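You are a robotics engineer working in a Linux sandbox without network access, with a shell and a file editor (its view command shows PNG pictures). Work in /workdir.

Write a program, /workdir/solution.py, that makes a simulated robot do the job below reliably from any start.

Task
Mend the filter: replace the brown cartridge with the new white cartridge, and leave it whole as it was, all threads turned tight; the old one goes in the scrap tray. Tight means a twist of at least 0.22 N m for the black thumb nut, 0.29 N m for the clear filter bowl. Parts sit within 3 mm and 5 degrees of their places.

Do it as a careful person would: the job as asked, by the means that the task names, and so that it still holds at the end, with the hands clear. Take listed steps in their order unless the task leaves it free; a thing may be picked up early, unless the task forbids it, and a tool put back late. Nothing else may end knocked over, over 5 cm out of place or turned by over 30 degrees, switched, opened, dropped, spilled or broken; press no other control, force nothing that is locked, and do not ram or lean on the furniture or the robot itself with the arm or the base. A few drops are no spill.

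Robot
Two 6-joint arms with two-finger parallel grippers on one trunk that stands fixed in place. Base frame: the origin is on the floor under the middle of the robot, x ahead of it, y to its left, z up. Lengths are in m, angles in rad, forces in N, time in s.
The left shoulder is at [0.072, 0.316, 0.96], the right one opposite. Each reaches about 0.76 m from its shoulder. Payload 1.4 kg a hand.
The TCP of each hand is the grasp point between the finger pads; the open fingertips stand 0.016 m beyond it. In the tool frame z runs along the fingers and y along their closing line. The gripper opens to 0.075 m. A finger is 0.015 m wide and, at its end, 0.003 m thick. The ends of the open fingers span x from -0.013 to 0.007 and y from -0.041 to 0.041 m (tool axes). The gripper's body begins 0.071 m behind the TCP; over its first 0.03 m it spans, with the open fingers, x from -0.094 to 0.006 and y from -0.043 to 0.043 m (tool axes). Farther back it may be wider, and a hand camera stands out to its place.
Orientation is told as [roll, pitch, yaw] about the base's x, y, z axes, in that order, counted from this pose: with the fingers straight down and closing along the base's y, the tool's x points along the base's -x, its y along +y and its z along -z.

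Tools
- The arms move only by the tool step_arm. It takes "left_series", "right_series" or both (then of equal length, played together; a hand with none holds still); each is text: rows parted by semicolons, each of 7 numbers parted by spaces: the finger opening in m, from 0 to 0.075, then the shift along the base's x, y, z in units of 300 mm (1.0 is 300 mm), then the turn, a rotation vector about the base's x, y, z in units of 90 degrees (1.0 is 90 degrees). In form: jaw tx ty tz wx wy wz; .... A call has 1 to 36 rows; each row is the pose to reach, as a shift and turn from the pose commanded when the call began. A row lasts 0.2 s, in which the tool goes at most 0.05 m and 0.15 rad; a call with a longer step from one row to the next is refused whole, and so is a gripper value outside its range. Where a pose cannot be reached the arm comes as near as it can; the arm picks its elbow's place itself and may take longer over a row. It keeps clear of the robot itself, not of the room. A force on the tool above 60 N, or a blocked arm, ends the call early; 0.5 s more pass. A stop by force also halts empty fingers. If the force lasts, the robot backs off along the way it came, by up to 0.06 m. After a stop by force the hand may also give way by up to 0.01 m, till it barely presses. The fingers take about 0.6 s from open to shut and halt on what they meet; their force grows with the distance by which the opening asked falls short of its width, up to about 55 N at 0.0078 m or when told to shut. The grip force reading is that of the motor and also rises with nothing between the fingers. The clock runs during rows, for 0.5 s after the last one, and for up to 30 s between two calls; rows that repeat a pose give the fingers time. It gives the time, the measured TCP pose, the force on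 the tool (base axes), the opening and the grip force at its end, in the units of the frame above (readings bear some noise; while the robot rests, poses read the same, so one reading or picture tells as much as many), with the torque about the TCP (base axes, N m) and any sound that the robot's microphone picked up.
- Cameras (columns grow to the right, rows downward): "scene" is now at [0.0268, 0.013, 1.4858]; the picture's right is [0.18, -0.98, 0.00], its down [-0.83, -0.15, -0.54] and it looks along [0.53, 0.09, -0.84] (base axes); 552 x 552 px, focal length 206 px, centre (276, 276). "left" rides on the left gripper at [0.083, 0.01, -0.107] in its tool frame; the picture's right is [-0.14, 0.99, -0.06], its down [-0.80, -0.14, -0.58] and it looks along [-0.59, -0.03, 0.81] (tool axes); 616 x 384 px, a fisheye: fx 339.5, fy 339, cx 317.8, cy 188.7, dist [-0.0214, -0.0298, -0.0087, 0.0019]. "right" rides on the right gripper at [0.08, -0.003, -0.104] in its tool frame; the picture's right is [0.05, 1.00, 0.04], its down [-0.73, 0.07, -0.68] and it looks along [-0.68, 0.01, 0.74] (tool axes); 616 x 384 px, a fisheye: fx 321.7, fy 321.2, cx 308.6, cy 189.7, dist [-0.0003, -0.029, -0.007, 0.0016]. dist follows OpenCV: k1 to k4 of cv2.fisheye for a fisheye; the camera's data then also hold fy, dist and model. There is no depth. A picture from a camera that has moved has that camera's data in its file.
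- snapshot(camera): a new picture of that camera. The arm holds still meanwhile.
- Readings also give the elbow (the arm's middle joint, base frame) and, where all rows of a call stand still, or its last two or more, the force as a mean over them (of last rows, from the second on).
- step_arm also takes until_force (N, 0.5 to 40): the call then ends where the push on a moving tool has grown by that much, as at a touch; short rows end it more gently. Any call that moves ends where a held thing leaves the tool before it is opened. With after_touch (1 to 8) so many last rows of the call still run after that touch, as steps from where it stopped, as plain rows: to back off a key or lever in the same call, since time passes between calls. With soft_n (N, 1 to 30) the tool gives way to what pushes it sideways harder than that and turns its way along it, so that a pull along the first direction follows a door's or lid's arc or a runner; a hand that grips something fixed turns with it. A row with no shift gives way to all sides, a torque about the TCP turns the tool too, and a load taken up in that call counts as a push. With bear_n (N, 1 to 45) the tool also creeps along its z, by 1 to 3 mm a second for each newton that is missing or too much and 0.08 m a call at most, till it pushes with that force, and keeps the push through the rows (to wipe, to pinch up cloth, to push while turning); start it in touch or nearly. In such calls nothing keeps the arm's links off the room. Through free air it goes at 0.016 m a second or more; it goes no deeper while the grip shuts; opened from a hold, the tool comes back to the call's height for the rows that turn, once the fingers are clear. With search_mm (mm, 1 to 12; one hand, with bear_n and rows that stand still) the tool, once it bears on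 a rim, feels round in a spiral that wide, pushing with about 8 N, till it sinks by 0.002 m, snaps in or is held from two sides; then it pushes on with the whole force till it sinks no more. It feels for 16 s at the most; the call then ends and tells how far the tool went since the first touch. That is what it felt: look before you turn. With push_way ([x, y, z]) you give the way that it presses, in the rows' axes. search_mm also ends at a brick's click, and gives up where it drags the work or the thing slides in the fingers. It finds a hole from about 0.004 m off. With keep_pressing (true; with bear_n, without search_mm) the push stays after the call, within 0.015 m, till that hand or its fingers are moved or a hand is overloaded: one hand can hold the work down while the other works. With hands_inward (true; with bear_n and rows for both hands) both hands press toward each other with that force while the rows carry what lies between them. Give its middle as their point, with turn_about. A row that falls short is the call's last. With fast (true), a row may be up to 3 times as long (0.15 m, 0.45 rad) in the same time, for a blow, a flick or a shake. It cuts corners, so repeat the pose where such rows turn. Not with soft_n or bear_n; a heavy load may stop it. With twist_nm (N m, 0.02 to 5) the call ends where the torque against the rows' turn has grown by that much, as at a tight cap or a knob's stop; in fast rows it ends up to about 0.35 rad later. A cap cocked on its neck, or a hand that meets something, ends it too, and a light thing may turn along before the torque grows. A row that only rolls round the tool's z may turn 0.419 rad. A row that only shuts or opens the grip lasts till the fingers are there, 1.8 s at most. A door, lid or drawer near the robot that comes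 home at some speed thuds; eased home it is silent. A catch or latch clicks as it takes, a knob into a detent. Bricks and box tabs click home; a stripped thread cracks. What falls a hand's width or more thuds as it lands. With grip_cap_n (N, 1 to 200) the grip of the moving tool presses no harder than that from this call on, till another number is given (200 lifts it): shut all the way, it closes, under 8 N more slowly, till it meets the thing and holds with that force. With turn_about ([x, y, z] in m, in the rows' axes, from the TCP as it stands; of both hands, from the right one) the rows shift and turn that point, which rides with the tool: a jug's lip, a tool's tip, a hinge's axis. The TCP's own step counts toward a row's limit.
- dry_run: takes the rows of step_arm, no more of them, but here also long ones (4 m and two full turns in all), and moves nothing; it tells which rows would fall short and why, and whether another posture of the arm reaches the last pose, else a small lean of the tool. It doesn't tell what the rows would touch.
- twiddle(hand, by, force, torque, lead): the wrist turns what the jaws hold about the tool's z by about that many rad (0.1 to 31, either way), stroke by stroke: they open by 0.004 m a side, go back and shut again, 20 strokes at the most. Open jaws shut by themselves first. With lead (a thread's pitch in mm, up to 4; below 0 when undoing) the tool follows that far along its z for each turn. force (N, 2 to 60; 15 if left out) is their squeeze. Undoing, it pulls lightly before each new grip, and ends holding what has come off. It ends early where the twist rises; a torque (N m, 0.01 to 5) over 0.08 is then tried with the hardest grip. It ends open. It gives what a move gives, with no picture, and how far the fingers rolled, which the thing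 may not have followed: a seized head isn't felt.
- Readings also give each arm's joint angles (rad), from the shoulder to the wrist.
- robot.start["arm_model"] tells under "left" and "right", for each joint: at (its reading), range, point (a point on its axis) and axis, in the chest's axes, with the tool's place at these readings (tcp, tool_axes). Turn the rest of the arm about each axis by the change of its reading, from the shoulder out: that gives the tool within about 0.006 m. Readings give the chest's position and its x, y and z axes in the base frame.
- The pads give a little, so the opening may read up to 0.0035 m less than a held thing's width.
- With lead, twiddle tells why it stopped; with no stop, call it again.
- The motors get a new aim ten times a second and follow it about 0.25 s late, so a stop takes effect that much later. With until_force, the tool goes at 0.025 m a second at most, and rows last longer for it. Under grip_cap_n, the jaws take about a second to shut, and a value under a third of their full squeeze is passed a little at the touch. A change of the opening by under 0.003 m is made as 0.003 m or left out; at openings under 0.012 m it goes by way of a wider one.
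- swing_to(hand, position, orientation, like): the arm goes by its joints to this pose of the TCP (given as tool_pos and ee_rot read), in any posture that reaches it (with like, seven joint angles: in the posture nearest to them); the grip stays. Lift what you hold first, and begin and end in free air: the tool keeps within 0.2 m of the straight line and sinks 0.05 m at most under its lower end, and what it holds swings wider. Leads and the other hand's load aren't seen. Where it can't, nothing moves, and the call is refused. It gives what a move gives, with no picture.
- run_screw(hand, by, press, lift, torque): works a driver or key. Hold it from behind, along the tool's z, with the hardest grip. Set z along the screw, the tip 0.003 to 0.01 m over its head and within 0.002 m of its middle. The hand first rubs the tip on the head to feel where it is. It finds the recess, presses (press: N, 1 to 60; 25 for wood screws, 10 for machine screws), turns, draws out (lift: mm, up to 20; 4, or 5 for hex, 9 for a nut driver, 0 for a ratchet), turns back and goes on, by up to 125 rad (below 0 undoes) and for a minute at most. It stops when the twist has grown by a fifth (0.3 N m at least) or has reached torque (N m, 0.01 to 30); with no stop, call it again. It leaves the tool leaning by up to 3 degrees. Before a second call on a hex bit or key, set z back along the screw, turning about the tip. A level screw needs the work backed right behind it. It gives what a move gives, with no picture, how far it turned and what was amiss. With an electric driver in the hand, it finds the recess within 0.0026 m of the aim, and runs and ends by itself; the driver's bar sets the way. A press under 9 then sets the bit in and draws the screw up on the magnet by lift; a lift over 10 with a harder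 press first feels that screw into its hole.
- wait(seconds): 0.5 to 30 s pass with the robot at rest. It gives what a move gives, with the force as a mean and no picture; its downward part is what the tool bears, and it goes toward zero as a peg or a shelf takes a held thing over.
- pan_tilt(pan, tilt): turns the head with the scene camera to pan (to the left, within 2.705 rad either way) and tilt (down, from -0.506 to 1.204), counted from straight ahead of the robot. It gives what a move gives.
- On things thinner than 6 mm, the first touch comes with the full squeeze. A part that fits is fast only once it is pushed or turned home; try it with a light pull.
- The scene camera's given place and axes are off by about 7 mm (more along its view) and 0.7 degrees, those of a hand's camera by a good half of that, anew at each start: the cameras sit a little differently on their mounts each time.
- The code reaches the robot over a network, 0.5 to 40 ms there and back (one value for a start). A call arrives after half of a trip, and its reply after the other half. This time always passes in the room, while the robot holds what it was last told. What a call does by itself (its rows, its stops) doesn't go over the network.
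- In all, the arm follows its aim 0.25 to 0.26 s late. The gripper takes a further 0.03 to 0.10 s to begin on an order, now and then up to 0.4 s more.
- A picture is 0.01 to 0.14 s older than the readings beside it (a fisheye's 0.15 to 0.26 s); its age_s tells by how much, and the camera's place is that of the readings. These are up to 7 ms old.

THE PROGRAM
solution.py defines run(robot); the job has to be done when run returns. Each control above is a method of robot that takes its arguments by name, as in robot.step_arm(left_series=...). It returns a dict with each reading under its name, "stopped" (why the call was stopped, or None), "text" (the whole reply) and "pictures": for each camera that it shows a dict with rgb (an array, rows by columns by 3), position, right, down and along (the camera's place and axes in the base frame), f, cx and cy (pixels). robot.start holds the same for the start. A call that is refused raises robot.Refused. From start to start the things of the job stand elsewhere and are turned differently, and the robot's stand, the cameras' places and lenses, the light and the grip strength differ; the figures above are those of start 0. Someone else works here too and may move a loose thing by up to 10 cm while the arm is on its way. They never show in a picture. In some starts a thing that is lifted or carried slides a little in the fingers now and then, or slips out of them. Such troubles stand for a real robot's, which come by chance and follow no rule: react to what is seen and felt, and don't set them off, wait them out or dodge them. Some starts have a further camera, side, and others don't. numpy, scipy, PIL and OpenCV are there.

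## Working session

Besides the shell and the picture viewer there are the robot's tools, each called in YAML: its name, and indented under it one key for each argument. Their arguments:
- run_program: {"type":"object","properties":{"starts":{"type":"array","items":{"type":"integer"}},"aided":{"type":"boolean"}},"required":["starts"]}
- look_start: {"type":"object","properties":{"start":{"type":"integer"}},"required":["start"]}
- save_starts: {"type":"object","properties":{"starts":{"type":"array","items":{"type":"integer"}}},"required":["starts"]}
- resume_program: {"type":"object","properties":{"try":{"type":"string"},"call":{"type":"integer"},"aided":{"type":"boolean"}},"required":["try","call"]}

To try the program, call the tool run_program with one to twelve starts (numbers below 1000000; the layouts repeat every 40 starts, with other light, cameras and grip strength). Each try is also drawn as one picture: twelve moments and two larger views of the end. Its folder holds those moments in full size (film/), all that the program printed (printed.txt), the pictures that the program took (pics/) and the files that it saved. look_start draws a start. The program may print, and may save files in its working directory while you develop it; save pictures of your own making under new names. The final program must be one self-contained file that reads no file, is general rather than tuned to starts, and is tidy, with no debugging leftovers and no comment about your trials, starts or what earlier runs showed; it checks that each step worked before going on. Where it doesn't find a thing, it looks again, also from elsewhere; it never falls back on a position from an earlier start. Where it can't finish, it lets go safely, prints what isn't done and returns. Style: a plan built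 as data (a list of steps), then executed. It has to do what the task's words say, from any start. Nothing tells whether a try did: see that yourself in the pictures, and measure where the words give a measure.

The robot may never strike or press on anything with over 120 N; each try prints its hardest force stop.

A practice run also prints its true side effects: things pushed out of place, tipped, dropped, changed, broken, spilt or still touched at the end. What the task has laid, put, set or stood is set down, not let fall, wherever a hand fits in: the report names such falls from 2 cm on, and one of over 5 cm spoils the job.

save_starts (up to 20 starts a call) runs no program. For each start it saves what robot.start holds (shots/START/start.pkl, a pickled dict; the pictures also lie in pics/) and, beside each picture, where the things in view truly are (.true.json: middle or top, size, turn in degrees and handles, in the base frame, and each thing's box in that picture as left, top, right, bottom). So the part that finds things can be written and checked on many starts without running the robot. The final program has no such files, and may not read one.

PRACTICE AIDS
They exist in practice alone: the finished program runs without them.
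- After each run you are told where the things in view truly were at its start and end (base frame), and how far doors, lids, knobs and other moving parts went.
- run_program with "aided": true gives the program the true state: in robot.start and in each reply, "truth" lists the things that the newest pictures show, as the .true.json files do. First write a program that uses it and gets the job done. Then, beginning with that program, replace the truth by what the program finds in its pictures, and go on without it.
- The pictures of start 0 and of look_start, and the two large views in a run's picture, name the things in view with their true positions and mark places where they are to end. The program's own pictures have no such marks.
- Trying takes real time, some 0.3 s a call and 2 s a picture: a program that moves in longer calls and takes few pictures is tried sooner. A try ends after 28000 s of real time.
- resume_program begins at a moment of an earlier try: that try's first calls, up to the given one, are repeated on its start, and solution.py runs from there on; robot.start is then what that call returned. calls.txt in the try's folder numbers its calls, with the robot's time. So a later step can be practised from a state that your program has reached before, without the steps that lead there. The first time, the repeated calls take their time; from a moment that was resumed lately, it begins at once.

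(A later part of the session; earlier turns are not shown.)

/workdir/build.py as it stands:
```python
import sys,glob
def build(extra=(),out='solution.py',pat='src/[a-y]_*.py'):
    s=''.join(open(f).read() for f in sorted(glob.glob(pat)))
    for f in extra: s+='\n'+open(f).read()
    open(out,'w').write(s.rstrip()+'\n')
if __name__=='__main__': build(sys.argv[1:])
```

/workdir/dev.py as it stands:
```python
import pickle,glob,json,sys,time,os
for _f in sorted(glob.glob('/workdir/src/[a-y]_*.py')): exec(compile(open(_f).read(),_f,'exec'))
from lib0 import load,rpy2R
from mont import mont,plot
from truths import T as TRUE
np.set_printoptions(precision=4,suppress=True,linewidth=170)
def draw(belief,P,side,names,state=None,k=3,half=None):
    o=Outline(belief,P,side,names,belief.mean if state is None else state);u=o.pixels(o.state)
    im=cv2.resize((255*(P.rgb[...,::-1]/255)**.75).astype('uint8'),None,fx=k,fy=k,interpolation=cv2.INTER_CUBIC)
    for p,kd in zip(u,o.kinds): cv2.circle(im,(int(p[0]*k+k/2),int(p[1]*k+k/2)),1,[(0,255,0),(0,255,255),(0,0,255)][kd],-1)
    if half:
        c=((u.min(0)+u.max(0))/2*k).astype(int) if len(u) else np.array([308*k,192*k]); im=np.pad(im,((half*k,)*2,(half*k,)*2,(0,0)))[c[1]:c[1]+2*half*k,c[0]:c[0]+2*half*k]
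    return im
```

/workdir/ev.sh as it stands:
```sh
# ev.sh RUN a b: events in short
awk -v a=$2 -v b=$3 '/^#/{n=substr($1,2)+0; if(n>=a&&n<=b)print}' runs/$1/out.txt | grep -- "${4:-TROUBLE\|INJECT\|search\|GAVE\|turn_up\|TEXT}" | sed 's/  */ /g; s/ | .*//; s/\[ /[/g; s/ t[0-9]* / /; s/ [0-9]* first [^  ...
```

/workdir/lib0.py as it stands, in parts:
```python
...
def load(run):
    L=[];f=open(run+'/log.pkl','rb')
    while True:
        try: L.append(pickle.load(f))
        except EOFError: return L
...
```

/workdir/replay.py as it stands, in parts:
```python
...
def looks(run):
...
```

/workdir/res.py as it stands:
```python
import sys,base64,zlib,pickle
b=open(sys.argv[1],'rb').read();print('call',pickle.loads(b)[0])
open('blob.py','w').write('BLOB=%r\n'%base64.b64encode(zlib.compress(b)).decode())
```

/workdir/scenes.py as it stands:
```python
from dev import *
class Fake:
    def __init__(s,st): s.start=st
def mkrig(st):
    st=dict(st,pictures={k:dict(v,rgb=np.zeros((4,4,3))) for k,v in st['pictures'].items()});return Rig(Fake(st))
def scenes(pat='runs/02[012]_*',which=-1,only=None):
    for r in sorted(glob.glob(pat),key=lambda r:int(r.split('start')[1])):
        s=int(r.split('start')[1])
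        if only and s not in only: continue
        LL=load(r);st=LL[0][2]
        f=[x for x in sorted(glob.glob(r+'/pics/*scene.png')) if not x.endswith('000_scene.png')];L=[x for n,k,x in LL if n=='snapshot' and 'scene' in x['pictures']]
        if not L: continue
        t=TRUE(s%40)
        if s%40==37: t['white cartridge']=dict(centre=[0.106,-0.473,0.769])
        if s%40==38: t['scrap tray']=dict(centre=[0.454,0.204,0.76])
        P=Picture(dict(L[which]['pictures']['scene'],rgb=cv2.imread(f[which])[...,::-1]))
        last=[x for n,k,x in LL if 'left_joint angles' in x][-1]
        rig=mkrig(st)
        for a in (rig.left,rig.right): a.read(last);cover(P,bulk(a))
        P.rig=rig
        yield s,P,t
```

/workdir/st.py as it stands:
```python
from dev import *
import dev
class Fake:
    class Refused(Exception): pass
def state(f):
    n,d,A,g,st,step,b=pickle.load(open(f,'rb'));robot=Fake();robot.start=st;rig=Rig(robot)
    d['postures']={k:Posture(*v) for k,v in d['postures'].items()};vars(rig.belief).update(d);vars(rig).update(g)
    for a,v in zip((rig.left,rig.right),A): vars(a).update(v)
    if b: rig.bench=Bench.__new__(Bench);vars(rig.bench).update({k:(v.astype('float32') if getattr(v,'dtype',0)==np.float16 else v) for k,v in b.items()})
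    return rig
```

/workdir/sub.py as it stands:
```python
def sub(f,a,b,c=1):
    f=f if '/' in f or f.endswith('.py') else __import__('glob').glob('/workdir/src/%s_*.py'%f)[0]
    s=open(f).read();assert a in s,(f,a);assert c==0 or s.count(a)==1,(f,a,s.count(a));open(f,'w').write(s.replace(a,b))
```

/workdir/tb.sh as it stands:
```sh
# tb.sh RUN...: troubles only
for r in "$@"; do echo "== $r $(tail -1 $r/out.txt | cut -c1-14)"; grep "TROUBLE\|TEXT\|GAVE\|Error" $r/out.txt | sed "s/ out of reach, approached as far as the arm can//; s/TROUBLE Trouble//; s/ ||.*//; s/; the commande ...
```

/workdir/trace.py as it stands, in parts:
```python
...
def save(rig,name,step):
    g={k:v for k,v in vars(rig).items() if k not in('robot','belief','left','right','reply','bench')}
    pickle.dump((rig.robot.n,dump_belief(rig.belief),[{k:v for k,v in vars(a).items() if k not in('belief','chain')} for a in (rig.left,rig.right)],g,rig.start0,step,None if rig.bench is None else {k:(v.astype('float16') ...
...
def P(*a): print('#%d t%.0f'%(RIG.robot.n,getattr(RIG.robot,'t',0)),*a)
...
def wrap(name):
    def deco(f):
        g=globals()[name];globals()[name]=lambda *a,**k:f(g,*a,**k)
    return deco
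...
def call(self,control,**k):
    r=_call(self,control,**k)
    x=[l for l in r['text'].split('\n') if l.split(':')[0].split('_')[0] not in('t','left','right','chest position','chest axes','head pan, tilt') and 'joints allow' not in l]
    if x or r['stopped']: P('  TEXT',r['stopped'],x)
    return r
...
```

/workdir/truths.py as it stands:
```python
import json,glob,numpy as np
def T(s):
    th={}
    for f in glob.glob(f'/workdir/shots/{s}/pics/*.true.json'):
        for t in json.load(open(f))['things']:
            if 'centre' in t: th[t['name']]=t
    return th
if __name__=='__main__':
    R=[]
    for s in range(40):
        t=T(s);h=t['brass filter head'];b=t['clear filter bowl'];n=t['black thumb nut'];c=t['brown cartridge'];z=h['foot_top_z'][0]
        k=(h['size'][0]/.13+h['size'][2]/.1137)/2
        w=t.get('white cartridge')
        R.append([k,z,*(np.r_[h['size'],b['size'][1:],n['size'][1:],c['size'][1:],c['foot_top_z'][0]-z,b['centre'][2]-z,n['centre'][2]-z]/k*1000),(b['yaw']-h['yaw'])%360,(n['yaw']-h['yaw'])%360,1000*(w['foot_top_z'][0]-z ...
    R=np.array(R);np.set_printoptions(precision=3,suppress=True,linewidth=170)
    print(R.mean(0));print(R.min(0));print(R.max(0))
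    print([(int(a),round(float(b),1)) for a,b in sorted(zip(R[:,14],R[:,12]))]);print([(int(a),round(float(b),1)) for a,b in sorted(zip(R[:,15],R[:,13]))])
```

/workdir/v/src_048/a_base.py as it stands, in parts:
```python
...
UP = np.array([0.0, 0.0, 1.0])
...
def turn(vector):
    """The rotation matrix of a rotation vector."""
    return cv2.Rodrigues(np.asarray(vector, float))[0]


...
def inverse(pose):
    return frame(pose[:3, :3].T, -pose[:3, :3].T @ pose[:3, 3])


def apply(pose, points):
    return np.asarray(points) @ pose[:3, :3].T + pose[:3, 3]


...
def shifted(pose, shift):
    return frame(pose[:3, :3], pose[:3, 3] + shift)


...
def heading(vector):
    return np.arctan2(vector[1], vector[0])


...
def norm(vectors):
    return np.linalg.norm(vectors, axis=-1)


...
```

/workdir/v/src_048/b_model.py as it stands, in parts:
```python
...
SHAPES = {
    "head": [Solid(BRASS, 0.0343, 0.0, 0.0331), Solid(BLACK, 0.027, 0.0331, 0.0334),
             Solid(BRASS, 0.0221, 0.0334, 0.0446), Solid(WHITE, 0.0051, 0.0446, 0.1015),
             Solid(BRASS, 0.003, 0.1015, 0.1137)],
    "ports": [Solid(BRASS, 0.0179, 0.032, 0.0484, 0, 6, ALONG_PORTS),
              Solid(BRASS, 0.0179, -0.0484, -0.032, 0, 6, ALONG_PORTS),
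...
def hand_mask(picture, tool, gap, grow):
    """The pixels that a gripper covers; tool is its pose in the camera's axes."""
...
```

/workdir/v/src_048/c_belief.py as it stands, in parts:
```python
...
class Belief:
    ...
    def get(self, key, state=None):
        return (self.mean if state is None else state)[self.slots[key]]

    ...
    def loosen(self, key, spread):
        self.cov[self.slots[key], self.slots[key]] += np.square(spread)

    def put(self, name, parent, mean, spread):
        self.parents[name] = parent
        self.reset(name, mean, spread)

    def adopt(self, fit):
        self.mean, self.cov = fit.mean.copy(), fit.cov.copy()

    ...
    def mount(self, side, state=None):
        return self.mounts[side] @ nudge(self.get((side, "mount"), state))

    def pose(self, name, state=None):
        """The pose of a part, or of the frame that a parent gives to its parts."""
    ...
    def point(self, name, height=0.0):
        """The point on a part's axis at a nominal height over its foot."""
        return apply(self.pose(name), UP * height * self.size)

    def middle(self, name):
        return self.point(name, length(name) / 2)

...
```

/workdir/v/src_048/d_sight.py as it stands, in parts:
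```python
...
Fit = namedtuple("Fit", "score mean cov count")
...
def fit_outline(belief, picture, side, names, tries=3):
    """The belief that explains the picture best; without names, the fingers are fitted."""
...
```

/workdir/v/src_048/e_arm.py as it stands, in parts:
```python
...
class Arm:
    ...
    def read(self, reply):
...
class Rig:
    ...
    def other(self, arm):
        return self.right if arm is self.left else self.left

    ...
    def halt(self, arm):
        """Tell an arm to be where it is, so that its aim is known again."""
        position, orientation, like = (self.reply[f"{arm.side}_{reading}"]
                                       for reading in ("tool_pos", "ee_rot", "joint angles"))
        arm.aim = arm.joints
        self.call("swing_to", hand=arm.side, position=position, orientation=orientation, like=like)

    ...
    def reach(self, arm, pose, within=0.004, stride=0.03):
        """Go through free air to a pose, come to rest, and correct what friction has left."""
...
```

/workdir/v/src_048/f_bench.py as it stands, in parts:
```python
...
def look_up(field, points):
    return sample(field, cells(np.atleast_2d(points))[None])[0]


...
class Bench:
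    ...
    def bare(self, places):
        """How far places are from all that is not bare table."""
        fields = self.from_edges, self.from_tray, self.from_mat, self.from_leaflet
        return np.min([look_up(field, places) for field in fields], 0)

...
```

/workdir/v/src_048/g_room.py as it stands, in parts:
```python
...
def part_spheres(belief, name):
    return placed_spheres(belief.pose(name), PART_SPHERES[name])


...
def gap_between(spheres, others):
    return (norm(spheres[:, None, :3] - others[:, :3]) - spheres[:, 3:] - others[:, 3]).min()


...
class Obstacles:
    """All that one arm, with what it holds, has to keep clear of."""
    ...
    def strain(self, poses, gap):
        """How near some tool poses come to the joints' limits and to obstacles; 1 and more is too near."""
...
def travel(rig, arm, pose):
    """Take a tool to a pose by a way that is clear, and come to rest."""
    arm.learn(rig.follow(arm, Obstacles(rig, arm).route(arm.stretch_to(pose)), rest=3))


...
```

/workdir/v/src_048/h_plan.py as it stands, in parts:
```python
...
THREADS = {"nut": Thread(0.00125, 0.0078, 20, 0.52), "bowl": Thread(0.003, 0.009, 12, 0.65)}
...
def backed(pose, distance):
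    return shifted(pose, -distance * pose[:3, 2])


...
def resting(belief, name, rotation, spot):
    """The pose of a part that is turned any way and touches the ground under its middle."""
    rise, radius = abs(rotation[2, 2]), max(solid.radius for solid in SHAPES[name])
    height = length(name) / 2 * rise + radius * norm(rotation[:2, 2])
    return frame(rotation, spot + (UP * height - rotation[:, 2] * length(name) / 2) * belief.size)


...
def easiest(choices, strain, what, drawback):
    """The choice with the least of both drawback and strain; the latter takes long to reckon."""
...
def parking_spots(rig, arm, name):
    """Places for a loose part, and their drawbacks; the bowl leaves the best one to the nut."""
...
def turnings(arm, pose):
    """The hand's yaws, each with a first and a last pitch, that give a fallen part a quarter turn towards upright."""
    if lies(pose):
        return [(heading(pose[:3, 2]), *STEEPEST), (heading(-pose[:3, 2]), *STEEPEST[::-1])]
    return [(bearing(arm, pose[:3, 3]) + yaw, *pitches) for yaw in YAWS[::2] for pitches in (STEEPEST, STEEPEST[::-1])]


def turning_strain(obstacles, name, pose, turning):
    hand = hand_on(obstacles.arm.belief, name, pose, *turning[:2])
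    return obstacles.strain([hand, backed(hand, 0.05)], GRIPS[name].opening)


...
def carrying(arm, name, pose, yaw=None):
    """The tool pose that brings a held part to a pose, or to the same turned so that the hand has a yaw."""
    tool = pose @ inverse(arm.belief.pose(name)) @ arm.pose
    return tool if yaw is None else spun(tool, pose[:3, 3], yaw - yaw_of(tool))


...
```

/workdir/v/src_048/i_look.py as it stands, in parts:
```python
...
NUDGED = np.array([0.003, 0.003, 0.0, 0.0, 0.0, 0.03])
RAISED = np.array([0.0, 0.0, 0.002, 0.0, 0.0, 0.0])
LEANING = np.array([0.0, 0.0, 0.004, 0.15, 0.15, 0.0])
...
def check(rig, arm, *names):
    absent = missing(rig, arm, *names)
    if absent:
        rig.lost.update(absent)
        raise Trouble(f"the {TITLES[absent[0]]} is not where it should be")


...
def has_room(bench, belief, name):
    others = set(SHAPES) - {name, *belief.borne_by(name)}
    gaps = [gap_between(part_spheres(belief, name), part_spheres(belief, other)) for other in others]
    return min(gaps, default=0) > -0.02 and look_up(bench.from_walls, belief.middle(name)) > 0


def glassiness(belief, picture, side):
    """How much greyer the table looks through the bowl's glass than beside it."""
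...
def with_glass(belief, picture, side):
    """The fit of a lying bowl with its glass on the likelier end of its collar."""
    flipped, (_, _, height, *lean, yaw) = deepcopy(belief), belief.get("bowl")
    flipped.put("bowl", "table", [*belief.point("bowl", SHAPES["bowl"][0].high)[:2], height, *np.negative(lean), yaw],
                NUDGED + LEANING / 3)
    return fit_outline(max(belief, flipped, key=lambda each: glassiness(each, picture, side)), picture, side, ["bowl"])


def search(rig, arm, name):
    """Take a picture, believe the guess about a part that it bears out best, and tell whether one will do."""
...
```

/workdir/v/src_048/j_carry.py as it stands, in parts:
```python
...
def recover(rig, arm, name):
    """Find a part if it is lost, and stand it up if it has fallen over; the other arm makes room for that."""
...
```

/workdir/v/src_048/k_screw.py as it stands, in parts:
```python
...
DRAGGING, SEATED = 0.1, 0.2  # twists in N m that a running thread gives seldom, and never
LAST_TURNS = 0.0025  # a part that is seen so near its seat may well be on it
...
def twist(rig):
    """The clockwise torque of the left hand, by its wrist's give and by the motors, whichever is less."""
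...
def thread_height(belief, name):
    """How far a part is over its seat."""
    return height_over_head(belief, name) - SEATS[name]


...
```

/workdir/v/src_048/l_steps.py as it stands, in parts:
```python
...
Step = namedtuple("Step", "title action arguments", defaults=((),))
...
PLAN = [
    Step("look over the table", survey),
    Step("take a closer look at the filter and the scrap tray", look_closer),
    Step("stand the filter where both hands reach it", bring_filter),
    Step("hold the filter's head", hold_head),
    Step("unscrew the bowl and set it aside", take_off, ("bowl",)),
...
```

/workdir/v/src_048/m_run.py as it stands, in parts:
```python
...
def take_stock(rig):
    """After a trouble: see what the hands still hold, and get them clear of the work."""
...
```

```bash
cd /workdir && cat > probe.py <<'E'
def run(robot):
    def show(r,tag):
        t=[x for x in r.get('truth',[]) if 'bowl' in str(x.get('name'))];print(tag,[(x.get('centre') or x.get('middle')) for x in t])
    p=np.array(robot.start.get('left_tool_pos',[0.3803,0.2124,0.9249]))
    W=list(np.linspace(p,[.48,.39,.97],12)[1:])+[[.48,.39,.97]]*2+list(np.linspace([.48,.39,.97],[.48,.39,.872],8)[1:])+[[.48,.39,.872]]*2
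    r=robot.step_arm(left_series=';'.join('0.072 %f %f %f 0 0 %f'%(*((w-p)/.3),-min(1,(k+1)/12)) for k,w in enumerate(W)))
    show(robot.snapshot(camera='left'),r['left_tool_pos']);robot.wait(seconds=2);show(robot.snapshot(camera='left'),'later')
E
python build.py probe.py
```

```text
(no output)
```

resume_program:
  try: "050_start145"
  call: 370
  aided: true

```text
start 145: the program ran to its end; ended at 966 s after 4 calls; force stops 0; side effects: filter head is still touched; picture: runs/055_start145/film.png
truly, at the start (base frame, m): brass filter head middle [0.358, 0.136, 0.805], turned -34.0 degrees; white cartridge middle [0.325, -0.351, 0.785], turned -74.0 degrees; black thumb nut middle [0.358, 0.136, 0.858], turned -34.0 degrees; clear filter bowl middle [0.358, 0.136, 0.831], turned 48.0 degrees; brown cartridge middle [0.358, 0.136, 0.821], turned -34.0 degrees; scrap tray top [0.349, -0.063, 0.751], turned -102.0 degrees; scrap tray middle [0.349, -0.063, 0.759], turned -102.0 degrees; filter parts tray middle [0.4, -0.322, 0.754], turned -100.0 degrees; filter leaflet middle [0.602, 0.101, 0.879], turned -101.0 degrees
truly, at the end (base frame, m): brass filter head middle [0.381, 0.218, 0.805], turned -61.0 degrees; white cartridge middle [0.381, 0.219, 0.822], turned -72.0 degrees; black thumb nut middle [0.381, 0.218, 0.859], turned -30.0 degrees; clear filter bowl middle [0.476, 0.39, 0.797], turned 76.0 degrees; brown cartridge middle [0.354, -0.069, 0.78], turned -64.0 degrees; scrap tray top [0.349, -0.063, 0.751], turned -102.0 degrees; filter leaflet middle [0.602, 0.101, 0.879], turned -101.0 degrees; scrap tray middle [0.349, -0.063, 0.759], turned -102.0 degrees
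[0.4589, 0.3409, 0.9693] [[0.476, 0.39, 0.797]]
later [[0.476, 0.39, 0.797]]
```

```bash
cd /workdir && sed -i 's/\.97\]/.915]/g' probe.py && python build.py probe.py
```

```text
(no output)
```

resume_program:
  try: "050_start145"
  call: 370
  aided: true

```text
start 145: the program ran to its end; ended at 966 s after 4 calls; force stops 0; side effects: filter head is still touched; picture: runs/056_start145/film.png
truly, at the start (base frame, m): brass filter head middle [0.358, 0.136, 0.805], turned -34.0 degrees; white cartridge middle [0.325, -0.351, 0.785], turned -74.0 degrees; black thumb nut middle [0.358, 0.136, 0.858], turned -34.0 degrees; clear filter bowl middle [0.358, 0.136, 0.831], turned 48.0 degrees; brown cartridge middle [0.358, 0.136, 0.821], turned -34.0 degrees; scrap tray top [0.349, -0.063, 0.751], turned -102.0 degrees; scrap tray middle [0.349, -0.063, 0.759], turned -102.0 degrees; filter parts tray middle [0.4, -0.322, 0.754], turned -100.0 degrees; filter leaflet middle [0.602, 0.101, 0.879], turned -101.0 degrees
truly, at the end (base frame, m): brass filter head middle [0.381, 0.218, 0.805], turned -61.0 degrees; white cartridge middle [0.381, 0.219, 0.822], turned -72.0 degrees; black thumb nut middle [0.381, 0.218, 0.859], turned -30.0 degrees; clear filter bowl middle [0.476, 0.39, 0.797], turned 76.0 degrees; brown cartridge middle [0.354, -0.069, 0.78], turned -64.0 degrees; scrap tray top [0.349, -0.063, 0.751], turned -102.0 degrees; filter leaflet middle [0.602, 0.101, 0.879], turned -101.0 degrees; scrap tray middle [0.349, -0.063, 0.759], turned -102.0 degrees
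[0.4872, 0.3806, 0.9272] [[0.476, 0.39, 0.797]]
later [[0.476, 0.39, 0.797]]
```

```bash
cd /workdir && cat > probe.py <<'E'
def run(robot):
    def show(r,tag):
        t=[x for x in r.get('truth',[]) if 'bowl' in str(x.get('name'))];print(tag,[(x.get('centre') or x.get('middle')) for x in t])
    p=np.array([0.3803,0.2124,0.937])
    W=list(np.linspace(p,[.465,.39,.895],12)[1:])+[[.465,.39,.895]]*2+list(np.linspace([.465,.39,.895],[.47,.395,.868],5)[1:])+[[.47,.395,.868]]*2
    r=robot.step_arm(left_series=';'.join('0.072 %f %f %f 0 0 %f'%(*((w-p)/.3),-min(1,(k+1)/12)) for k,w in enumerate(W)))
    print(re.findall(r"out of reach.{120}", r["text"]),r['left_ee_rot'])
    show(robot.snapshot(camera='left'),r['left_tool_pos']);robot.wait(seconds=2);show(robot.snapshot(camera='left'),'later')
E
python build.py probe.py
```

```text
(no output)
```

resume_program:
  try: "050_start145"
  call: 370
  aided: true

```text
start 145: the program ran to its end; ended at 968 s after 4 calls; force stops 0; side effects: filter head is still touched; picture: runs/057_start145/film.png
truly, at the start (base frame, m): brass filter head middle [0.358, 0.136, 0.805], turned -34.0 degrees; white cartridge middle [0.325, -0.351, 0.785], turned -74.0 degrees; black thumb nut middle [0.358, 0.136, 0.858], turned -34.0 degrees; clear filter bowl middle [0.358, 0.136, 0.831], turned 48.0 degrees; brown cartridge middle [0.358, 0.136, 0.821], turned -34.0 degrees; scrap tray top [0.349, -0.063, 0.751], turned -102.0 degrees; scrap tray middle [0.349, -0.063, 0.759], turned -102.0 degrees; filter parts tray middle [0.4, -0.322, 0.754], turned -100.0 degrees; filter leaflet middle [0.602, 0.101, 0.879], turned -101.0 degrees
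truly, at the end (base frame, m): brass filter head middle [0.381, 0.218, 0.805], turned -61.0 degrees; white cartridge middle [0.381, 0.219, 0.822], turned -72.0 degrees; black thumb nut middle [0.381, 0.218, 0.859], turned -30.0 degrees; clear filter bowl middle [0.407, 0.47, 0.775], turned 40.0 degrees; brown cartridge middle [0.354, -0.069, 0.78], turned -64.0 degrees; scrap tray top [0.349, -0.063, 0.751], turned -102.0 degrees; filter leaflet middle [0.602, 0.101, 0.879], turned -101.0 degrees; scrap tray middle [0.349, -0.063, 0.759], turned -102.0 degrees
[] [-0.077, 0.007, -0.246]
[0.4747, 0.3921, 0.8763] [[0.407, 0.47, 0.775]]
later [[0.407, 0.47, 0.775]]
```

```bash
cd /workdir && cat > probe.py <<'E'
def run(robot):
    def show(r,tag):
        t=[x for x in r.get('truth',[]) if 'bowl' in str(x.get('name'))];print(tag,[(x.get('centre') or x.get('middle')) for x in t])
    p=np.array([0.3803,0.2124,0.937])
    W=list(np.linspace(p,[.45,.35,.905],12)[1:])+[[.45,.35,.905]]*2
    r=robot.step_arm(left_series=';'.join('0.072 %f %f %f 0 0 %f'%(*((w-p)/.3),-min(1,(k+1)/12)) for k,w in enumerate(W)))
    show(robot.snapshot(camera='left'),r['left_tool_pos'])
    for d in ([.008,.02,-.005],[.007,.02,-.005],[0,0,-.01],[.005,.005,-.017]):
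        r=robot.step_arm(left_series='0.072 %f %f %f 0 0 0'%tuple(np.array(d)/.3));show(robot.snapshot(camera='left'),r['left_tool_pos'])
E
python build.py probe.py
```

```text
(no output)
```

resume_program:
  try: "050_start145"
  call: 370
  aided: true

```text
start 145: the program ran to its end; ended at 967 s after 10 calls; force stops 0; side effects: filter head is still touched; picture: runs/058_start145/film.png
truly, at the start (base frame, m): brass filter head middle [0.358, 0.136, 0.805], turned -34.0 degrees; white cartridge middle [0.325, -0.351, 0.785], turned -74.0 degrees; black thumb nut middle [0.358, 0.136, 0.858], turned -34.0 degrees; clear filter bowl middle [0.358, 0.136, 0.831], turned 48.0 degrees; brown cartridge middle [0.358, 0.136, 0.821], turned -34.0 degrees; scrap tray top [0.349, -0.063, 0.751], turned -102.0 degrees; scrap tray middle [0.349, -0.063, 0.759], turned -102.0 degrees; filter parts tray middle [0.4, -0.322, 0.754], turned -100.0 degrees; filter leaflet middle [0.602, 0.101, 0.879], turned -101.0 degrees
truly, at the end (base frame, m): brass filter head middle [0.381, 0.218, 0.805], turned -61.0 degrees; white cartridge middle [0.381, 0.218, 0.822], turned -72.0 degrees; black thumb nut middle [0.381, 0.218, 0.859], turned -29.0 degrees; clear filter bowl middle [0.407, 0.47, 0.775], turned 40.0 degrees; brown cartridge middle [0.354, -0.069, 0.78], turned -64.0 degrees; scrap tray top [0.349, -0.063, 0.751], turned -102.0 degrees; filter leaflet middle [0.602, 0.101, 0.879], turned -101.0 degrees; scrap tray middle [0.349, -0.063, 0.759], turned -102.0 degrees
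[0.4529, 0.3496, 0.9064] [[0.407, 0.47, 0.775]]
[0.4618, 0.3661, 0.902] [[0.407, 0.47, 0.775]]
[0.4699, 0.3875, 0.8972] [[0.407, 0.47, 0.775]]
[0.47, 0.3891, 0.8955] [[0.407, 0.47, 0.775]]
[0.4741, 0.3914, 0.8779] [[0.407, 0.47, 0.775]]
```

```bash
cd /workdir && cat > e_.py <<'E'
from sub import sub
sub('e','''        if reply["stopped"]:
            self.halt(arm)
''','''        if reply["stopped"]:  # a stop changes the aims of both arms
            self.halt(arm)
            self.halt(self.other(arm))
''')
sub('k','''        if twist(rig) > (DRAGGING if thread_height(rig.belief, name) < LAST_TURNS else SEATED):
            break
''','''        height = thread_height(rig.belief, name)
        if height < -0.0005 or twist(rig) > (DRAGGING if height < LAST_TURNS else SEATED):
            break
''')
sub('i','''(THREADS[name].length if name in THREADS else 0.0)
        yield "head", [0, 0, height, 0, 0, 0], NUDGED / 3 + RAISED
''','''(THREADS[name].length / 2 if name in THREADS else 0.0)
        yield "head", [0, 0, height, 0, 0, 0], NUDGED / 3 + 2 * RAISED
''')
sub('e','''        self.off_middle = {-1: 0.0, 0: 0.0, 1: 0.0}  # how far it misses a part in strokes that turn each way
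''','''        self.off_middle = defaultdict(float)  # how far it misses a part in strokes that turn each way
''')
sub('a','from collections import namedtuple','from collections import defaultdict, namedtuple')
sub('m','''    rig.call("wait", seconds=1.0)
''','''    rig.call("wait", seconds=1.0)
    rig.left.off_middle.clear()
''')
sub('i','''    """Bring a hand's camera to a view of a point, or as near to it as there is room for outside reserved spheres."""
    obstacles = Obstacles(rig, arm)
    obstacles.bodies += reserved
''','''    """Bring a hand's camera as near to a view of a point as room, reserved spheres and a free sight allow."""
    obstacles = Obstacles(rig, arm)
    obstacles.bodies += reserved
    parts = np.vstack([part_spheres(rig.belief, name) for name in SHAPES])
    screens = parts[norm(parts[:, :2] - point[:2]) > 0.06]
''')
sub('i','''    changes = [(more_yaw''','''    def strain(change):
        eye = apply(pose(change), rig.belief.mounts[arm.side][:3, 3])
        hidden = len(screens) and gap_between(np.linspace([*eye, 0.0], [*point, 0.03], 12), screens) < 0
        return 2 * obstacles.strain([pose(change)], arm.spread) + 1.5 * hidden

    changes = [(more_yaw''')
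sub('i','''    change = easiest(changes, lambda each: 2 * obstacles.strain([pose(each)], arm.spread), "looking", norm)
    travel(rig, arm, pose(change))
''','''    travel(rig, arm, pose(easiest(changes, strain, "looking", norm)))
''')
E
python e_.py && python - <<'E'
import pickle,glob
for d in sorted(glob.glob('/workdir/runs/047*')):
    o=[]
    for s in (5,6,11,12):
        A=pickle.load(open(f'{d}/s{s}.pkl','rb'))[2][0]['off_middle'];o.append('%.1f'%(1e3*A[1 if s<7 else -1]))
    print(d[-9:],*o)
E
python build.py devlib.py trace.py
```

```text
_start115 -0.1 1.0 2.6 3.3
_start117 -0.7 -1.6 2.4 4.6
_start120 -0.6 -3.1 -2.3 2.3
_start121 8.0 8.0 1.6 4.1
_start122 -0.3 -0.9 1.8 1.6
_start123 0.8 0.8 1.3 2.4
_start124 -1.1 -1.9 0.9 0.4
_start125 8.0 8.0 0.9 0.6
```

run_program:
  starts: [145]
  aided: true

```text
start 145: the program ran to its end; ended at 850 s after 357 calls; force stops 0; side effects: none; picture: runs/059_start145/film.png
truly, at the start (base frame, m): brass filter head middle [0.358, 0.136, 0.805], turned -34.0 degrees; white cartridge middle [0.325, -0.351, 0.785], turned -74.0 degrees; black thumb nut middle [0.358, 0.136, 0.858], turned -34.0 degrees; clear filter bowl middle [0.358, 0.136, 0.831], turned 48.0 degrees; brown cartridge middle [0.358, 0.136, 0.821], turned -34.0 degrees; scrap tray top [0.349, -0.063, 0.751], turned -102.0 degrees; scrap tray middle [0.349, -0.063, 0.759], turned -102.0 degrees; filter parts tray middle [0.4, -0.322, 0.754], turned -100.0 degrees; filter leaflet middle [0.602, 0.101, 0.879], turned -101.0 degrees
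truly, at the end (base frame, m): brass filter head middle [0.362, 0.135, 0.805], turned -33.0 degrees; white cartridge middle [0.363, 0.134, 0.821], turned -79.0 degrees; black thumb nut middle [0.362, 0.135, 0.858], turned 2.0 degrees; clear filter bowl middle [0.362, 0.135, 0.831], turned 25.0 degrees; brown cartridge middle [0.353, -0.066, 0.78], turned -63.0 degrees; scrap tray top [0.349, -0.063, 0.751], turned -102.0 degrees; short yellow arm middle [0.569, -0.556, 1.469], turned -102.0 degrees; right sock tree tray middle [0.662, -0.527, 1.44], turned -102.0 degrees
```

```bash
cd /workdir && ./tb.sh runs/059_start145; sed -n '/^def run/,$p' trace.py; python res.py runs/059_start145/s11.pkl; grep "look l head" runs/059_start145/out.txt | awk '{n=substr($1,2)+0; if(n<292)l=$0} END{print l}' | cut -c1-150
```

```text
== runs/059_start145 real time 1434
call 281
#280 t689   look l head 0.73/478  [-2.4 -2.9 -0.3] new[0.5 0.1] nut[102.6] || head [0.38, 0.215, 0.805] y-61 t0 | new [0.38, 0.214, 0.822] y-107 t0 | 
```

```bash
cd /workdir && grep -n -A16 "BLOB" trace.py | cut -c1-170 | head -30
```

```text
86:    rig,first=restore(robot,BLOB) if 'BLOB' in globals() else (newrig(robot),0)
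87-    RIG=rig;t0=time.time()
88-    for i,step in list(enumerate(PLAN))[first:globals().get('LAST',99)]:
89-        save(rig,'s%d'%i,i);P('STEP',i,step.title,'real %.0f cpu %.0f'%(time.time()-t0,time.process_time()),'size %.3f table %.4f'%(rig.belief.size,rig.belief.table))
90-        if 'HOOK' in globals(): HOOK(rig,i)
91-        if not attempt(rig,traced(step)): P('GAVE UP');give_up(rig,PLAN[i:]);return
92-    save(rig,'s%d'%(i+1),i+1);P('DONE',tru(TN))
```

```bash
cd /workdir && cat > e6.py <<'E'
LAST=12
def HOOK(rig,i):
    rig.call('wait',seconds=.5);rig.halt(rig.left);rig.halt(rig.right);rig.left.jaw=.072
    rig.belief.loosen('head',NUDGED);check(rig,rig.right,'head');rig.lost.add('bowl');take_stock(rig)
def stand(rig): recover(rig,rig.left,'bowl')
PLAN[11]=Step('stand',stand)
@wrap('choose_bed')
def _(g,rig,arm,name,rot):
    save(rig,'b%d'%rig.robot.n,11);b=g(rig,arm,name,rot);P('BED',apply(b,UP*.047).round(3),b[:3,2].round(2));return b
@wrap('turn_up')
def _(g,rig,*a): save(rig,'u%d'%rig.robot.n,11);g(rig,*a)
E
python build.py devlib.py trace.py e6.py blob.py
```

```text
(no output)
```

resume_program:
  try: "050_start145"
  call: 372
  aided: true

```text
start 145: the program ran to its end; ended at 1167 s after 68 calls; force stops 0; side effects: none; picture: runs/060_start145/film.png
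truly, at the start (base frame, m): brass filter head middle [0.358, 0.136, 0.805], turned -34.0 degrees; white cartridge middle [0.325, -0.351, 0.785], turned -74.0 degrees; black thumb nut middle [0.358, 0.136, 0.858], turned -34.0 degrees; clear filter bowl middle [0.358, 0.136, 0.831], turned 48.0 degrees; brown cartridge middle [0.358, 0.136, 0.821], turned -34.0 degrees; scrap tray top [0.349, -0.063, 0.751], turned -102.0 degrees; scrap tray middle [0.349, -0.063, 0.759], turned -102.0 degrees; filter parts tray middle [0.4, -0.322, 0.754], turned -100.0 degrees; filter leaflet middle [0.602, 0.101, 0.879], turned -101.0 degrees
truly, at the end (base frame, m): brass filter head middle [0.381, 0.217, 0.805], turned -62.0 degrees; white cartridge middle [0.381, 0.218, 0.821], turned -73.0 degrees; black thumb nut middle [0.381, 0.217, 0.858], turned -30.0 degrees; clear filter bowl middle [0.476, 0.397, 0.797], turned 140.0 degrees; brown cartridge middle [0.354, -0.069, 0.78], turned -64.0 degrees; scrap tray top [0.349, -0.063, 0.751], turned -102.0 degrees; filter leaflet middle [0.602, 0.101, 0.879], turned -101.0 degrees; short yellow arm middle [0.569, -0.556, 1.469], turned -102.0 degrees; right sock tree tray middle [0.662, -0.527, 1.44], turned -102.0 degrees; scrap tray middle [0.349, -0.063, 0.759], turned -102.0 degrees
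```

```bash
cd /workdir && ./ev.sh 060_start145 0 999 "TROUBLE\|search\|GAVE\|BED\|turn_up" 150; ls runs/060_start145/*.pkl | xargs -n1 basename | tr '\n' ' '
```

```text
#297 search l bowl True 0.80/104 [0.357 0.518 0.03 1.172 1.055 0. ] || bowl [0.407, 0.47, 0.775] y40 t90
#299 search l bowl True 0.59/129 [0.36 0.522 0.029 1.216 1.039 -0. ] || bowl [0.407, 0.47, 0.775] y40 t90
#307 BED [0.332 0.46 0.778] [-0.07 -1. -0.02]
#312 turn_up bowl -> None
#314 search l bowl True 0.71/122 [0.333 0.506 0.029 1.579 -0.122 -0. ] || bowl [0.344, 0.445, 0.775] y-7 t90
#316 search l bowl True 0.52/174 [0.333 0.491 0.031 -1.571 0.104 -0. ] || bowl [0.344, 0.445, 0.775] y-7 t90
#318 search l bowl True 0.76/106 [0.336 0.509 0.028 1.576 -0.124 0. ] || bowl [0.344, 0.445, 0.775] y-7 t90
#320 search l bowl True 0.50/176 [0.333 0.492 0.031 -1.566 0.086 0. ] || bowl [0.344, 0.445, 0.775] y-7 t90
#322 search l bowl True 0.75/105 [0.336 0.509 0.028 1.568 -0.122 -0. ] || bowl [0.344, 0.445, 0.775] y-7 t90
#324 search l bowl True 0.51/177 [0.334 0.493 0.031 -1.569 0.094 0. ] || bowl [0.344, 0.445, 0.775] y-7 t90
#330 search l bowl True 0.74/129 [0.334 0.507 0.03 1.578 -0.12 0. ] || bowl [0.344, 0.445, 0.775] y-7 t90
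#332 search l bowl True 0.51/174 [0.334 0.507 0.03 1.564 -0.081 -0. ] || bowl [0.344, 0.445, 0.775] y-7 t90
#339 BED [0.476 0.412 0.801] [0.2 0.06 0.98]
#345 turn_up bowl -> None
#347 search l bowl True 0.76/133 [0.464 0.41 0. 0. 0. 0. ] || bowl [0.476, 0.397, 0.797] y140 t0
#349 search l bowl True 0.78/169 [0.464 0.411 0.001 0. 0. 0. ] || bowl [0.476, 0.397, 0.797] y140 t0
b307.pkl b339.pkl log.pkl s11.pkl s12.pkl u299.pkl u332.pkl 
```

```bash
cd /workdir && python mont.py v/a.png 2 0.4 runs/060_start145/fit0314.jpg runs/060_start145/fit0316.jpg; grep -l "with_glass\|glassiness" t*.py | tr '\n' ' '; cat lib0.py | head -12
```

```text
t12.py t16.py import numpy as np, cv2, pickle
from scipy.spatial.transform import Rotation as Rot
np.set_printoptions(precision=4,suppress=True,linewidth=160)
R0=np.diag([-1.,1,-1])
def rpy2R(r): return Rot.from_euler('xyz',r).as_matrix()@R0
def R2rpy(R): return Rot.from_matrix(R@R0.T).as_euler('xyz')
def rv(v): return Rot.from_rotvec(v).as_matrix()
def lg(R): return Rot.from_matrix(R).as_rotvec()
def ori(yaw,pitch=0.): return rv([0,0,yaw])@rv([0,-pitch,0])@R0
class Kin:
    def __init__(s,st,side):
        m=st['arm_model'][side]; s.c=np.array(st['chest position'])
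```

View /workdir/v/a.png

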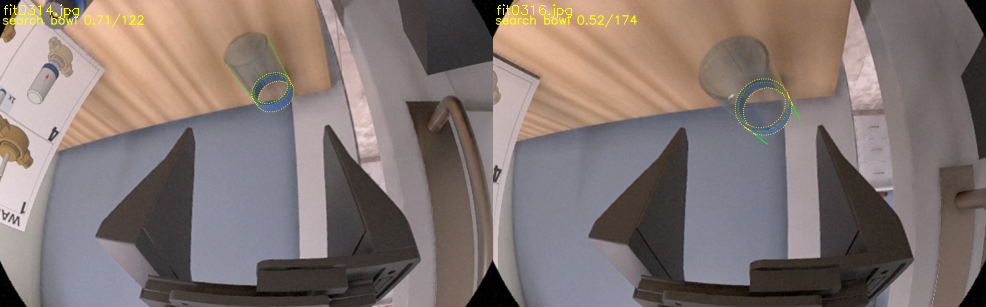

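```bash
cd /workdir && cat > e_.py <<'E'
from sub import sub
sub('i','def with_glass(belief, picture, side):','def with_glass(bench, belief, picture, side):')
sub('i','''    return fit_outline(max(belief, flipped, key=lambda each: glassiness(each, picture, side)), picture, side, ["bowl"])
''','''    best = max(belief, flipped, key=lambda each: (has_room(bench, each, "bowl"), glassiness(each, picture, side)))
    return fit_outline(best, picture, side, ["bowl"])
''')
sub('i','with_glass(belief, picture, side))','with_glass(rig.bench, belief, picture, side))')
E
python e_.py; cat > t43.py <<'E'
from st import *
import time
r=state('runs/060_start145/b307.pkl');L=r.left;B=r.belief;name='bowl';rot=B.pose(name)[:3,:3]
print('walls at flipped',look_up(r.bench.from_walls,[[.338,.537],[.33,.46]]),'head',B.point('head').round(2))
O=Obstacles(r,L,[name]);spots,dr=parking_spots(r,L,name);out=[]
for s,d in list(zip(spots,dr))[::5]:
    if d>2.2: continue
    c=[]
    for a in np.arange(16)*np.pi/8:
        bed=resting(B,name,turn(UP*a)@rot,s);hand=carrying(L,name,bed)
        la=O.strain([hand,backed(hand,.05),shifted(hand,UP*.025)],.072)
        if la<3:c.append((la,min(turning_strain(O,name,bed,w) for w in turnings(L,bed)),heading(bed[:3,2])))
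    if c: la,t,h=min(c,key=lambda x:np.hypot(x[0],2*x[1]));out.append((norm([.7*d,la,2*t]),*s[:2],d,la,t,h,r.bench.bare(s)[0]))
print(np.round(sorted(out)[:9],2))
E
OMP_NUM_THREADS=1 python t43.py
```

```text
walls at flipped [0.0054 0.0799] head [0.37 0.23 0.75]
[[ 0.91  0.36  0.46  1.28  0.06  0.08 -1.64  0.1 ]
 [ 1.04  0.48  0.27  1.07  0.67  0.14  1.89  0.05]
 [ 1.08  0.46  0.3   1.01  0.81  0.03  2.29  0.07]
 [ 1.13  0.34  0.47  1.6   0.04  0.06 -1.25  0.09]
 [ 1.18  0.42  0.46  1.68  0.06  0.06 -1.64  0.08]
 [ 1.26  0.38  0.45  1.18  0.21  0.47 -1.64  0.1 ]
 [ 1.35  0.49  0.29  1.19  1.07  0.02  2.29  0.05]
 [ 1.38  0.33  0.48  1.97  0.04  0.04 -1.25  0.08]
 [ 1.4   0.28  0.38  1.29  0.08  0.53 -0.07  0.05]]
```

```bash
cd /workdir && cat t16.py | cut -c1-260 | head -24
```

```text
from replay import *
from st import state
import dev
out=[]
for run in sys.argv[2:]:
    if 'search l bowl' not in open(run+'/out.txt').read(): continue
    import glob
    b=state(sorted(glob.glob(run+'/s[4-9].pkl')+glob.glob(run+'/s1[0-2].pkl'))[0]).bench
    for kw,get,T in looks(run):
        if kw['kind']!='search' or kw['name']!='bowl' or (sys.argv[1]!='x' and str(kw['n']) not in sys.argv[1].split(',')): continue
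        rig,P=get();rig.bench=b;arm=getattr(rig,kw['side']);B=rig.belief
        P.covered|=hand_mask(P,inverse(B.mount(arm.side)),arm.gap,3)
        P.covered = cv2.dilate(P.covered, np.ones((7, 7)))
        t=T['clear filter bowl'];rows=[]
        for parent,six,spread in guesses(rig,P,'bowl'):
            tr=deepcopy(B);tr.put('bowl',parent,six,spread);fit=fit_outline(tr,P,arm.side,['bowl'],tries=2);tr.adopt(fit)
            if parent!='head' and not has_room(tr,'bowl'): continue
            rows.append((norm(tr.middle('bowl')-t['centre'])<0.025,fit.score*fit.count/(fit.count+15),glassiness(tr,P,arm.side)))
        rows=np.array(rows)
        f=lambda r,w:r[np.argmax(r[:,1]+w*r[:,2]),1:].round(2) if len(r) else None
        print(run[5:],kw['n'],t['tilt'],'good',f(rows[rows[:,0]>0],2),'bad',f(rows[rows[:,0]==0],1),f(rows[rows[:,0]==0],3),flush=True)
```

```bash
cd /workdir && cat > t44.py <<'E'
# collect inputs of with_glass over all bowl searches
from replay import *
from st import state
import dev,glob
cases=[]
for run in sorted(glob.glob('runs/0[2-6]*'))[int(sys.argv[1])::2]:
    try:
        if 'search l bowl' not in open(run+'/out.txt').read(): continue
        b=state(sorted(glob.glob(run+'/s[4-9].pkl')+glob.glob(run+'/s1[0-2].pkl'))[0]).bench
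        for kw,get,T in looks(run):
            t=T.get('clear filter bowl')
            if kw['kind']!='search' or kw['name']!='bowl' or not t or abs(t['tilt']-90)>20: continue
            rig,P=get();rig.bench=b;arm=getattr(rig,kw['side']);B=rig.belief
            P.covered|=hand_mask(P,inverse(B.mount(arm.side)),arm.gap,3)
            dev.take_picture=lambda *a:P
            def wg(bench,belief,pic,side):
                cases.append((run,kw['n'],bench,deepcopy(belief),pic,side,t['centre']));return Fit(0,belief.mean,belief.cov,0)
            dev.with_glass=wg;dev.search(rig,arm,'bowl')
    except Exception as e: print(run,repr(e)[:80])
pickle.dump(cases,open('v/glass%s.pkl'%sys.argv[1],'wb'));print(len(cases))
E
export OMP_NUM_THREADS=1; (timeout 560 python t44.py 0 & timeout 560 python t44.py 1; wait) 2>&1 | tail -12
```

```text
runs/050_start139 FileNotFoundError(2, 'No such file or directory')
runs/050_start141 FileNotFoundError(2, 'No such file or directory')
runs/050_start143 FileNotFoundError(2, 'No such file or directory')
runs/050_start145 FileNotFoundError(2, 'No such file or directory')
runs/050_start147 FileNotFoundError(2, 'No such file or directory')
runs/050_start149 FileNotFoundError(2, 'No such file or directory')
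runs/052_start0 FileNotFoundError(2, 'No such file or directory')
runs/054_start145 FileNotFoundError(2, 'No such file or directory')
runs/056_start145 FileNotFoundError(2, 'No such file or directory')
runs/058_start145 FileNotFoundError(2, 'No such file or directory')
runs/060_start145 KeyError('right')
2
```

```bash
cd /workdir && cat replay.py | cut -c1-240; grep -l "search l bowl.*t\(8.\|9.\)$" runs/*/out.txt | tr '\n' ' '
```

```text
# replays the logged looks of steps 0-1 through a fresh belief
from scenes import *
import dev
def pics(run):
    return {int(os.path.basename(f).split('_')[0]):f for f in glob.glob(run+'/pics/*.png')}
def undump(B,d):
    d=deepcopy(d);d['postures']={k:Posture(*v) for k,v in d['postures'].items()};vars(B).update(d);return B
def looks(run):
    L=load(run);rig=mkrig(L[0][2]);F=sorted(f for f in glob.glob(run+'/pics/*.png') if not os.path.basename(f).startswith('000'));k=-1;truth={}
    for n,kw,d in L[1:]:
        for t in d.get('truth') or []: truth[t['name']]=t
        if 'left_joint angles' in d: rig.left.read(d);rig.right.read(d)
        if n=='snapshot': k+=1;last=d['pictures'][kw['camera']]
        if n=='note' and kw['kind'] in('look','search'):
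            def get(kw=kw,last=last,k=k):
                undump(rig.belief,kw['belief']);P=Picture(dict(last,rgb=cv2.imread(F[k])[...,::-1]));arm=getattr(rig,kw['side'])
                P.raw=P.pose;P.pose=rig.belief.camera(arm.side);cover(P,bulk(rig.other(arm)));return rig,P
            yield kw,get,dict(truth)
if __name__=='__main__':
  for run in sys.argv[1:]:
    for kw,get,T in looks(run):
        if kw['name']!='head' or kw['n']>50 or kw['n']<10: continue
        rig,P=get();B=rig.belief;t=np.array(T['brass filter head']['centre']);e0=B.point('head',.0569)-t
        for side,chain in B.chains.items():
            for roll in(-1.2,0,1.2):
                j=chain.solve(frame(pointing(roll),chain.base*[1,1,0]+[.38,0,.84]))
                B.measure(lambda s:B.tool(side,s,j,np.zeros(6))[:3,3],B.lineage(side),chain.forward(j)[:3,3],.012)
        print(run,kw['n'],kw['side'],e0*1e3,(B.point('head',.0569)-t)*1e3,B.size)
runs/028_start7/out.txt runs/031_start7/out.txt runs/032_start7/out.txt runs/033_start7/out.txt runs/034_start16/out.txt runs/035_start25/out.txt runs/038_start11/out.txt runs/038_start31/out.txt runs/039_start31/out.txt runs/060_start145/out.txt 
```

```bash
cd /workdir && python - <<'E'
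s=open('replay.py').read()
s=s.replace("rig=mkrig(L[0][2]);F=","rig=mkrig(pickle.load(open(glob.glob(run+'/s*.pkl')[0],'rb'))[4]);F=")
s=s.replace("k=-1;truth={}","k=len(F)-1-sum(x[0]=='snapshot' for x in L[1:]);truth={}")
open('replay.py','w').write(s)
s=open('t44.py').read()
s=s.replace("sorted(glob.glob('runs/0[2-6]*'))","['runs/'+x for x in '028_start7 031_start7 032_start7 033_start7 034_start16 035_start25 038_start11 038_start31 039_start31 060_start145'.split()]")
open('t44.py','w').write(s)
E
export OMP_NUM_THREADS=1; (timeout 560 python t44.py 0 & timeout 560 python t44.py 1; wait) 2>&1 | tail -8
cat > t45.py <<'E'
from dev import *
C=pickle.load(open('v/glass0.pkl','rb'))+pickle.load(open('v/glass1.pkl','rb'))
o=[]
for run,n,bench,belief,picture,side,c in C:
    flipped,(_,_,height,*lean,yaw)=deepcopy(belief),belief.get("bowl")
    flipped.put("bowl","table",[*belief.point("bowl",SHAPES["bowl"][0].high)[:2],height,*np.negative(lean),yaw],NUDGED+LEANING/3)
    H=sorted((belief,flipped),key=lambda b:norm(b.middle('bowl')-c));g=[glassiness(b,picture,side) for b in H];e=norm(H[0].middle('bowl')-c)
    first=H[0] is belief;flipped.adopt(fit_outline(flipped,picture,side,['bowl']));g2=[glassiness(b,picture,side) for b in H]
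    o.append('%s#%d %s e%.0f %.0f/%.0f>%.0f/%.0f'%(run[5:8],n,'FK'[first],e*1e3,*np.multiply(g+g2,1e3)))
print('; '.join(o))
E
python t45.py
```

```text
Traceback (most recent call last):
  File "/workdir/t45.py", line 2, in <module>
    C=pickle.load(open('v/glass0.pkl','rb'))+pickle.load(open('v/glass1.pkl','rb'))
                                                         ~~~~^^^^^^^^^^^^^^^^^^^^^
FileNotFoundError: [Errno 2] No such file or directory: 'v/glass1.pkl'
```

```bash
cd /workdir && export OMP_NUM_THREADS=1; (python t44.py 0 & python t44.py 1; wait) 2>&1 | tail -8; python t45.py
```

```text
Still running in the background as job /tmp/bash_jobs.1000/2f0a0f9aeddc (pid 18750).
```

```bash
cat /tmp/bash_jobs.1000/2f0a0f9aeddc/stdout /tmp/bash_jobs.1000/2f0a0f9aeddc/stderr | cut -c1-2500
```

```text
96
119
032#320 K e13 128/10>128/10; 032#322 F e15 125/6>127/6; 032#333 K e14 132/-3>132/-3; 032#335 F e15 131/10>131/10; 032#346 K e14 133/1>133/1; 032#348 K e15 128/6>128/6; 032#362 F e11 136/21>137/21; 032#364 K e13 143/10>143/8; 032#374 K e13 136/18>136/19; 032#376 K e13 143/5>143/17; 032#389 K e12 133/10>133/21; 032#391 K e13 142/7>142/6; 032#406 K e14 143/2>143/1; 032#408 K e14 142/1>142/13; 032#423 K e13 139/-3>139/-3; 032#425 K e13 145/-0>145/-2; 032#438 K e13 137/12>137/11; 032#440 K e14 132/15>132/14; 032#453 K e13 142/8>142/7; 032#455 K e13 141/1>141/11; 032#472 K e15 138/8>138/7; 032#474 K e13 143/3>143/0; 032#488 K e14 146/8>146/8; 032#490 F e13 150/8>150/8; 032#503 K e14 131/9>131/7; 032#505 K e13 131/18>131/15; 034#88 K e14 66/10>66/9; 034#90 K e15 114/4>114/2; 034#107 K e17 121/-12>121/-17; 034#109 K e16 127/3>127/2; 034#122 K e17 111/7>111/7; 034#124 K e15 127/4>127/6; 034#138 K e17 125/-29>125/-25; 034#140 K e16 118/6>118/21; 034#153 K e14 133/9>133/8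; 034#157 K e13 138/-48>138/-50; 034#159 F e14 127/24>122/24; 034#161 K e13 120/9>120/9; 034#163 K e13 110/19>110/26; 034#176 K e12 129/16>129/16; 034#178 F e11 122/-20>122/-20; 034#180 K e11 150/1>150/1; 034#182 F e12 123/-29>122/-29; 034#184 K e12 123/17>123/18; 034#186 F e12 121/-22>121/-22; 034#192 K e12 131/17>131/17; 034#194 F e13 122/-3>122/-3; 034#196 K e11 123/19>123/19; 034#198 F e13 122/-20>122/-20; 034#200 F e15 96/34>109/34; 034#202 F e12 74/17>74/17; 034#216 K e13 124/18>124/17; 034#218 F e13 121/-29>121/-29; 034#220 K e14 148/-3>148/-3; 034#222 F e13 123/-27>122/-27; 034#224 K e13 129/15>129/15; 034#226 F e14 123/-26>122/-26; 038#339 K e20 95/20>95/11; 038#341 K e18 126/3>126/3; 038#355 K e20 134/-2>134/-3; 038#357 K e21 88/3>88/3; 038#370 K e20 129/-2>129/-2; 038#372 K e20 108/8>108/12; 038#385 K e20 131/-1>131/-1; 038#387 K e20 91/9>91/13; 038#400 K e20 125/1>125/1; 038#402 K e20 98/9>98/12; 038#415 K e20 131/4>131/4; 038#417 K e20 94/15>94/6; 038#434 K e20 141/-1>141/-1; 038#436 K e20 77/4>77/6; 038#450 K e19 133/3>133/5; 038#452 K e18 134/11>134/11; 038#465 K e18 126/7>126/6; 038#467 K e18 139/-12>139/-11; 038#480 K e17 130/6>130/7; 038#482 K e18 120/13>120/11; 038#495 K e18 128/10>128/12; 038#497 K e19 123/6>123/7; 038#510 K e17 131/10>131/15; 038#512 K e19 120/12>120/8; 038#530 K e18 133/2>133/2; 038#532 K e18 120/10>120/5; 038#545 K e18 140/4>140/5; 038#547 K e18 63/9>63/9; 038#561 K e19 116/10>116/12; 038#563 K e19 61/5>61/6; 038#576 K e19 119/7>119/8; 038#578 K e19 62/2>62/5; 
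```

```bash
tr ';' '\n' < /tmp/bash_jobs.1000/2f0a0f9aeddc/stdout | awk 'NF>3{split($4,a,/[\/>]/); if(a[1]-a[2]<40|| $1 ~ /^060/)printf "%s;",$0}'
```

```text
 031#330 K e81 6/13>6/13; 038#164 K e6 32/8>32/10; 038#180 K e6 34/10>34/11; 038#196 K e6 39/12>39/13; 060#297 K e23 108/-9>108/-9; 060#299 K e23 87/39>87/43; 060#314 K e20 138/17>138/13; 060#316 K e19 35/44>35/36; 060#318 K e21 138/31>138/29; 060#320 K e19 42/44>42/46; 060#322 K e20 150/35>150/36; 060#324 K e20 30/40>30/36; 060#330 K e20 144/16>144/13; 060#332 K e20 53/38>53/45;
```

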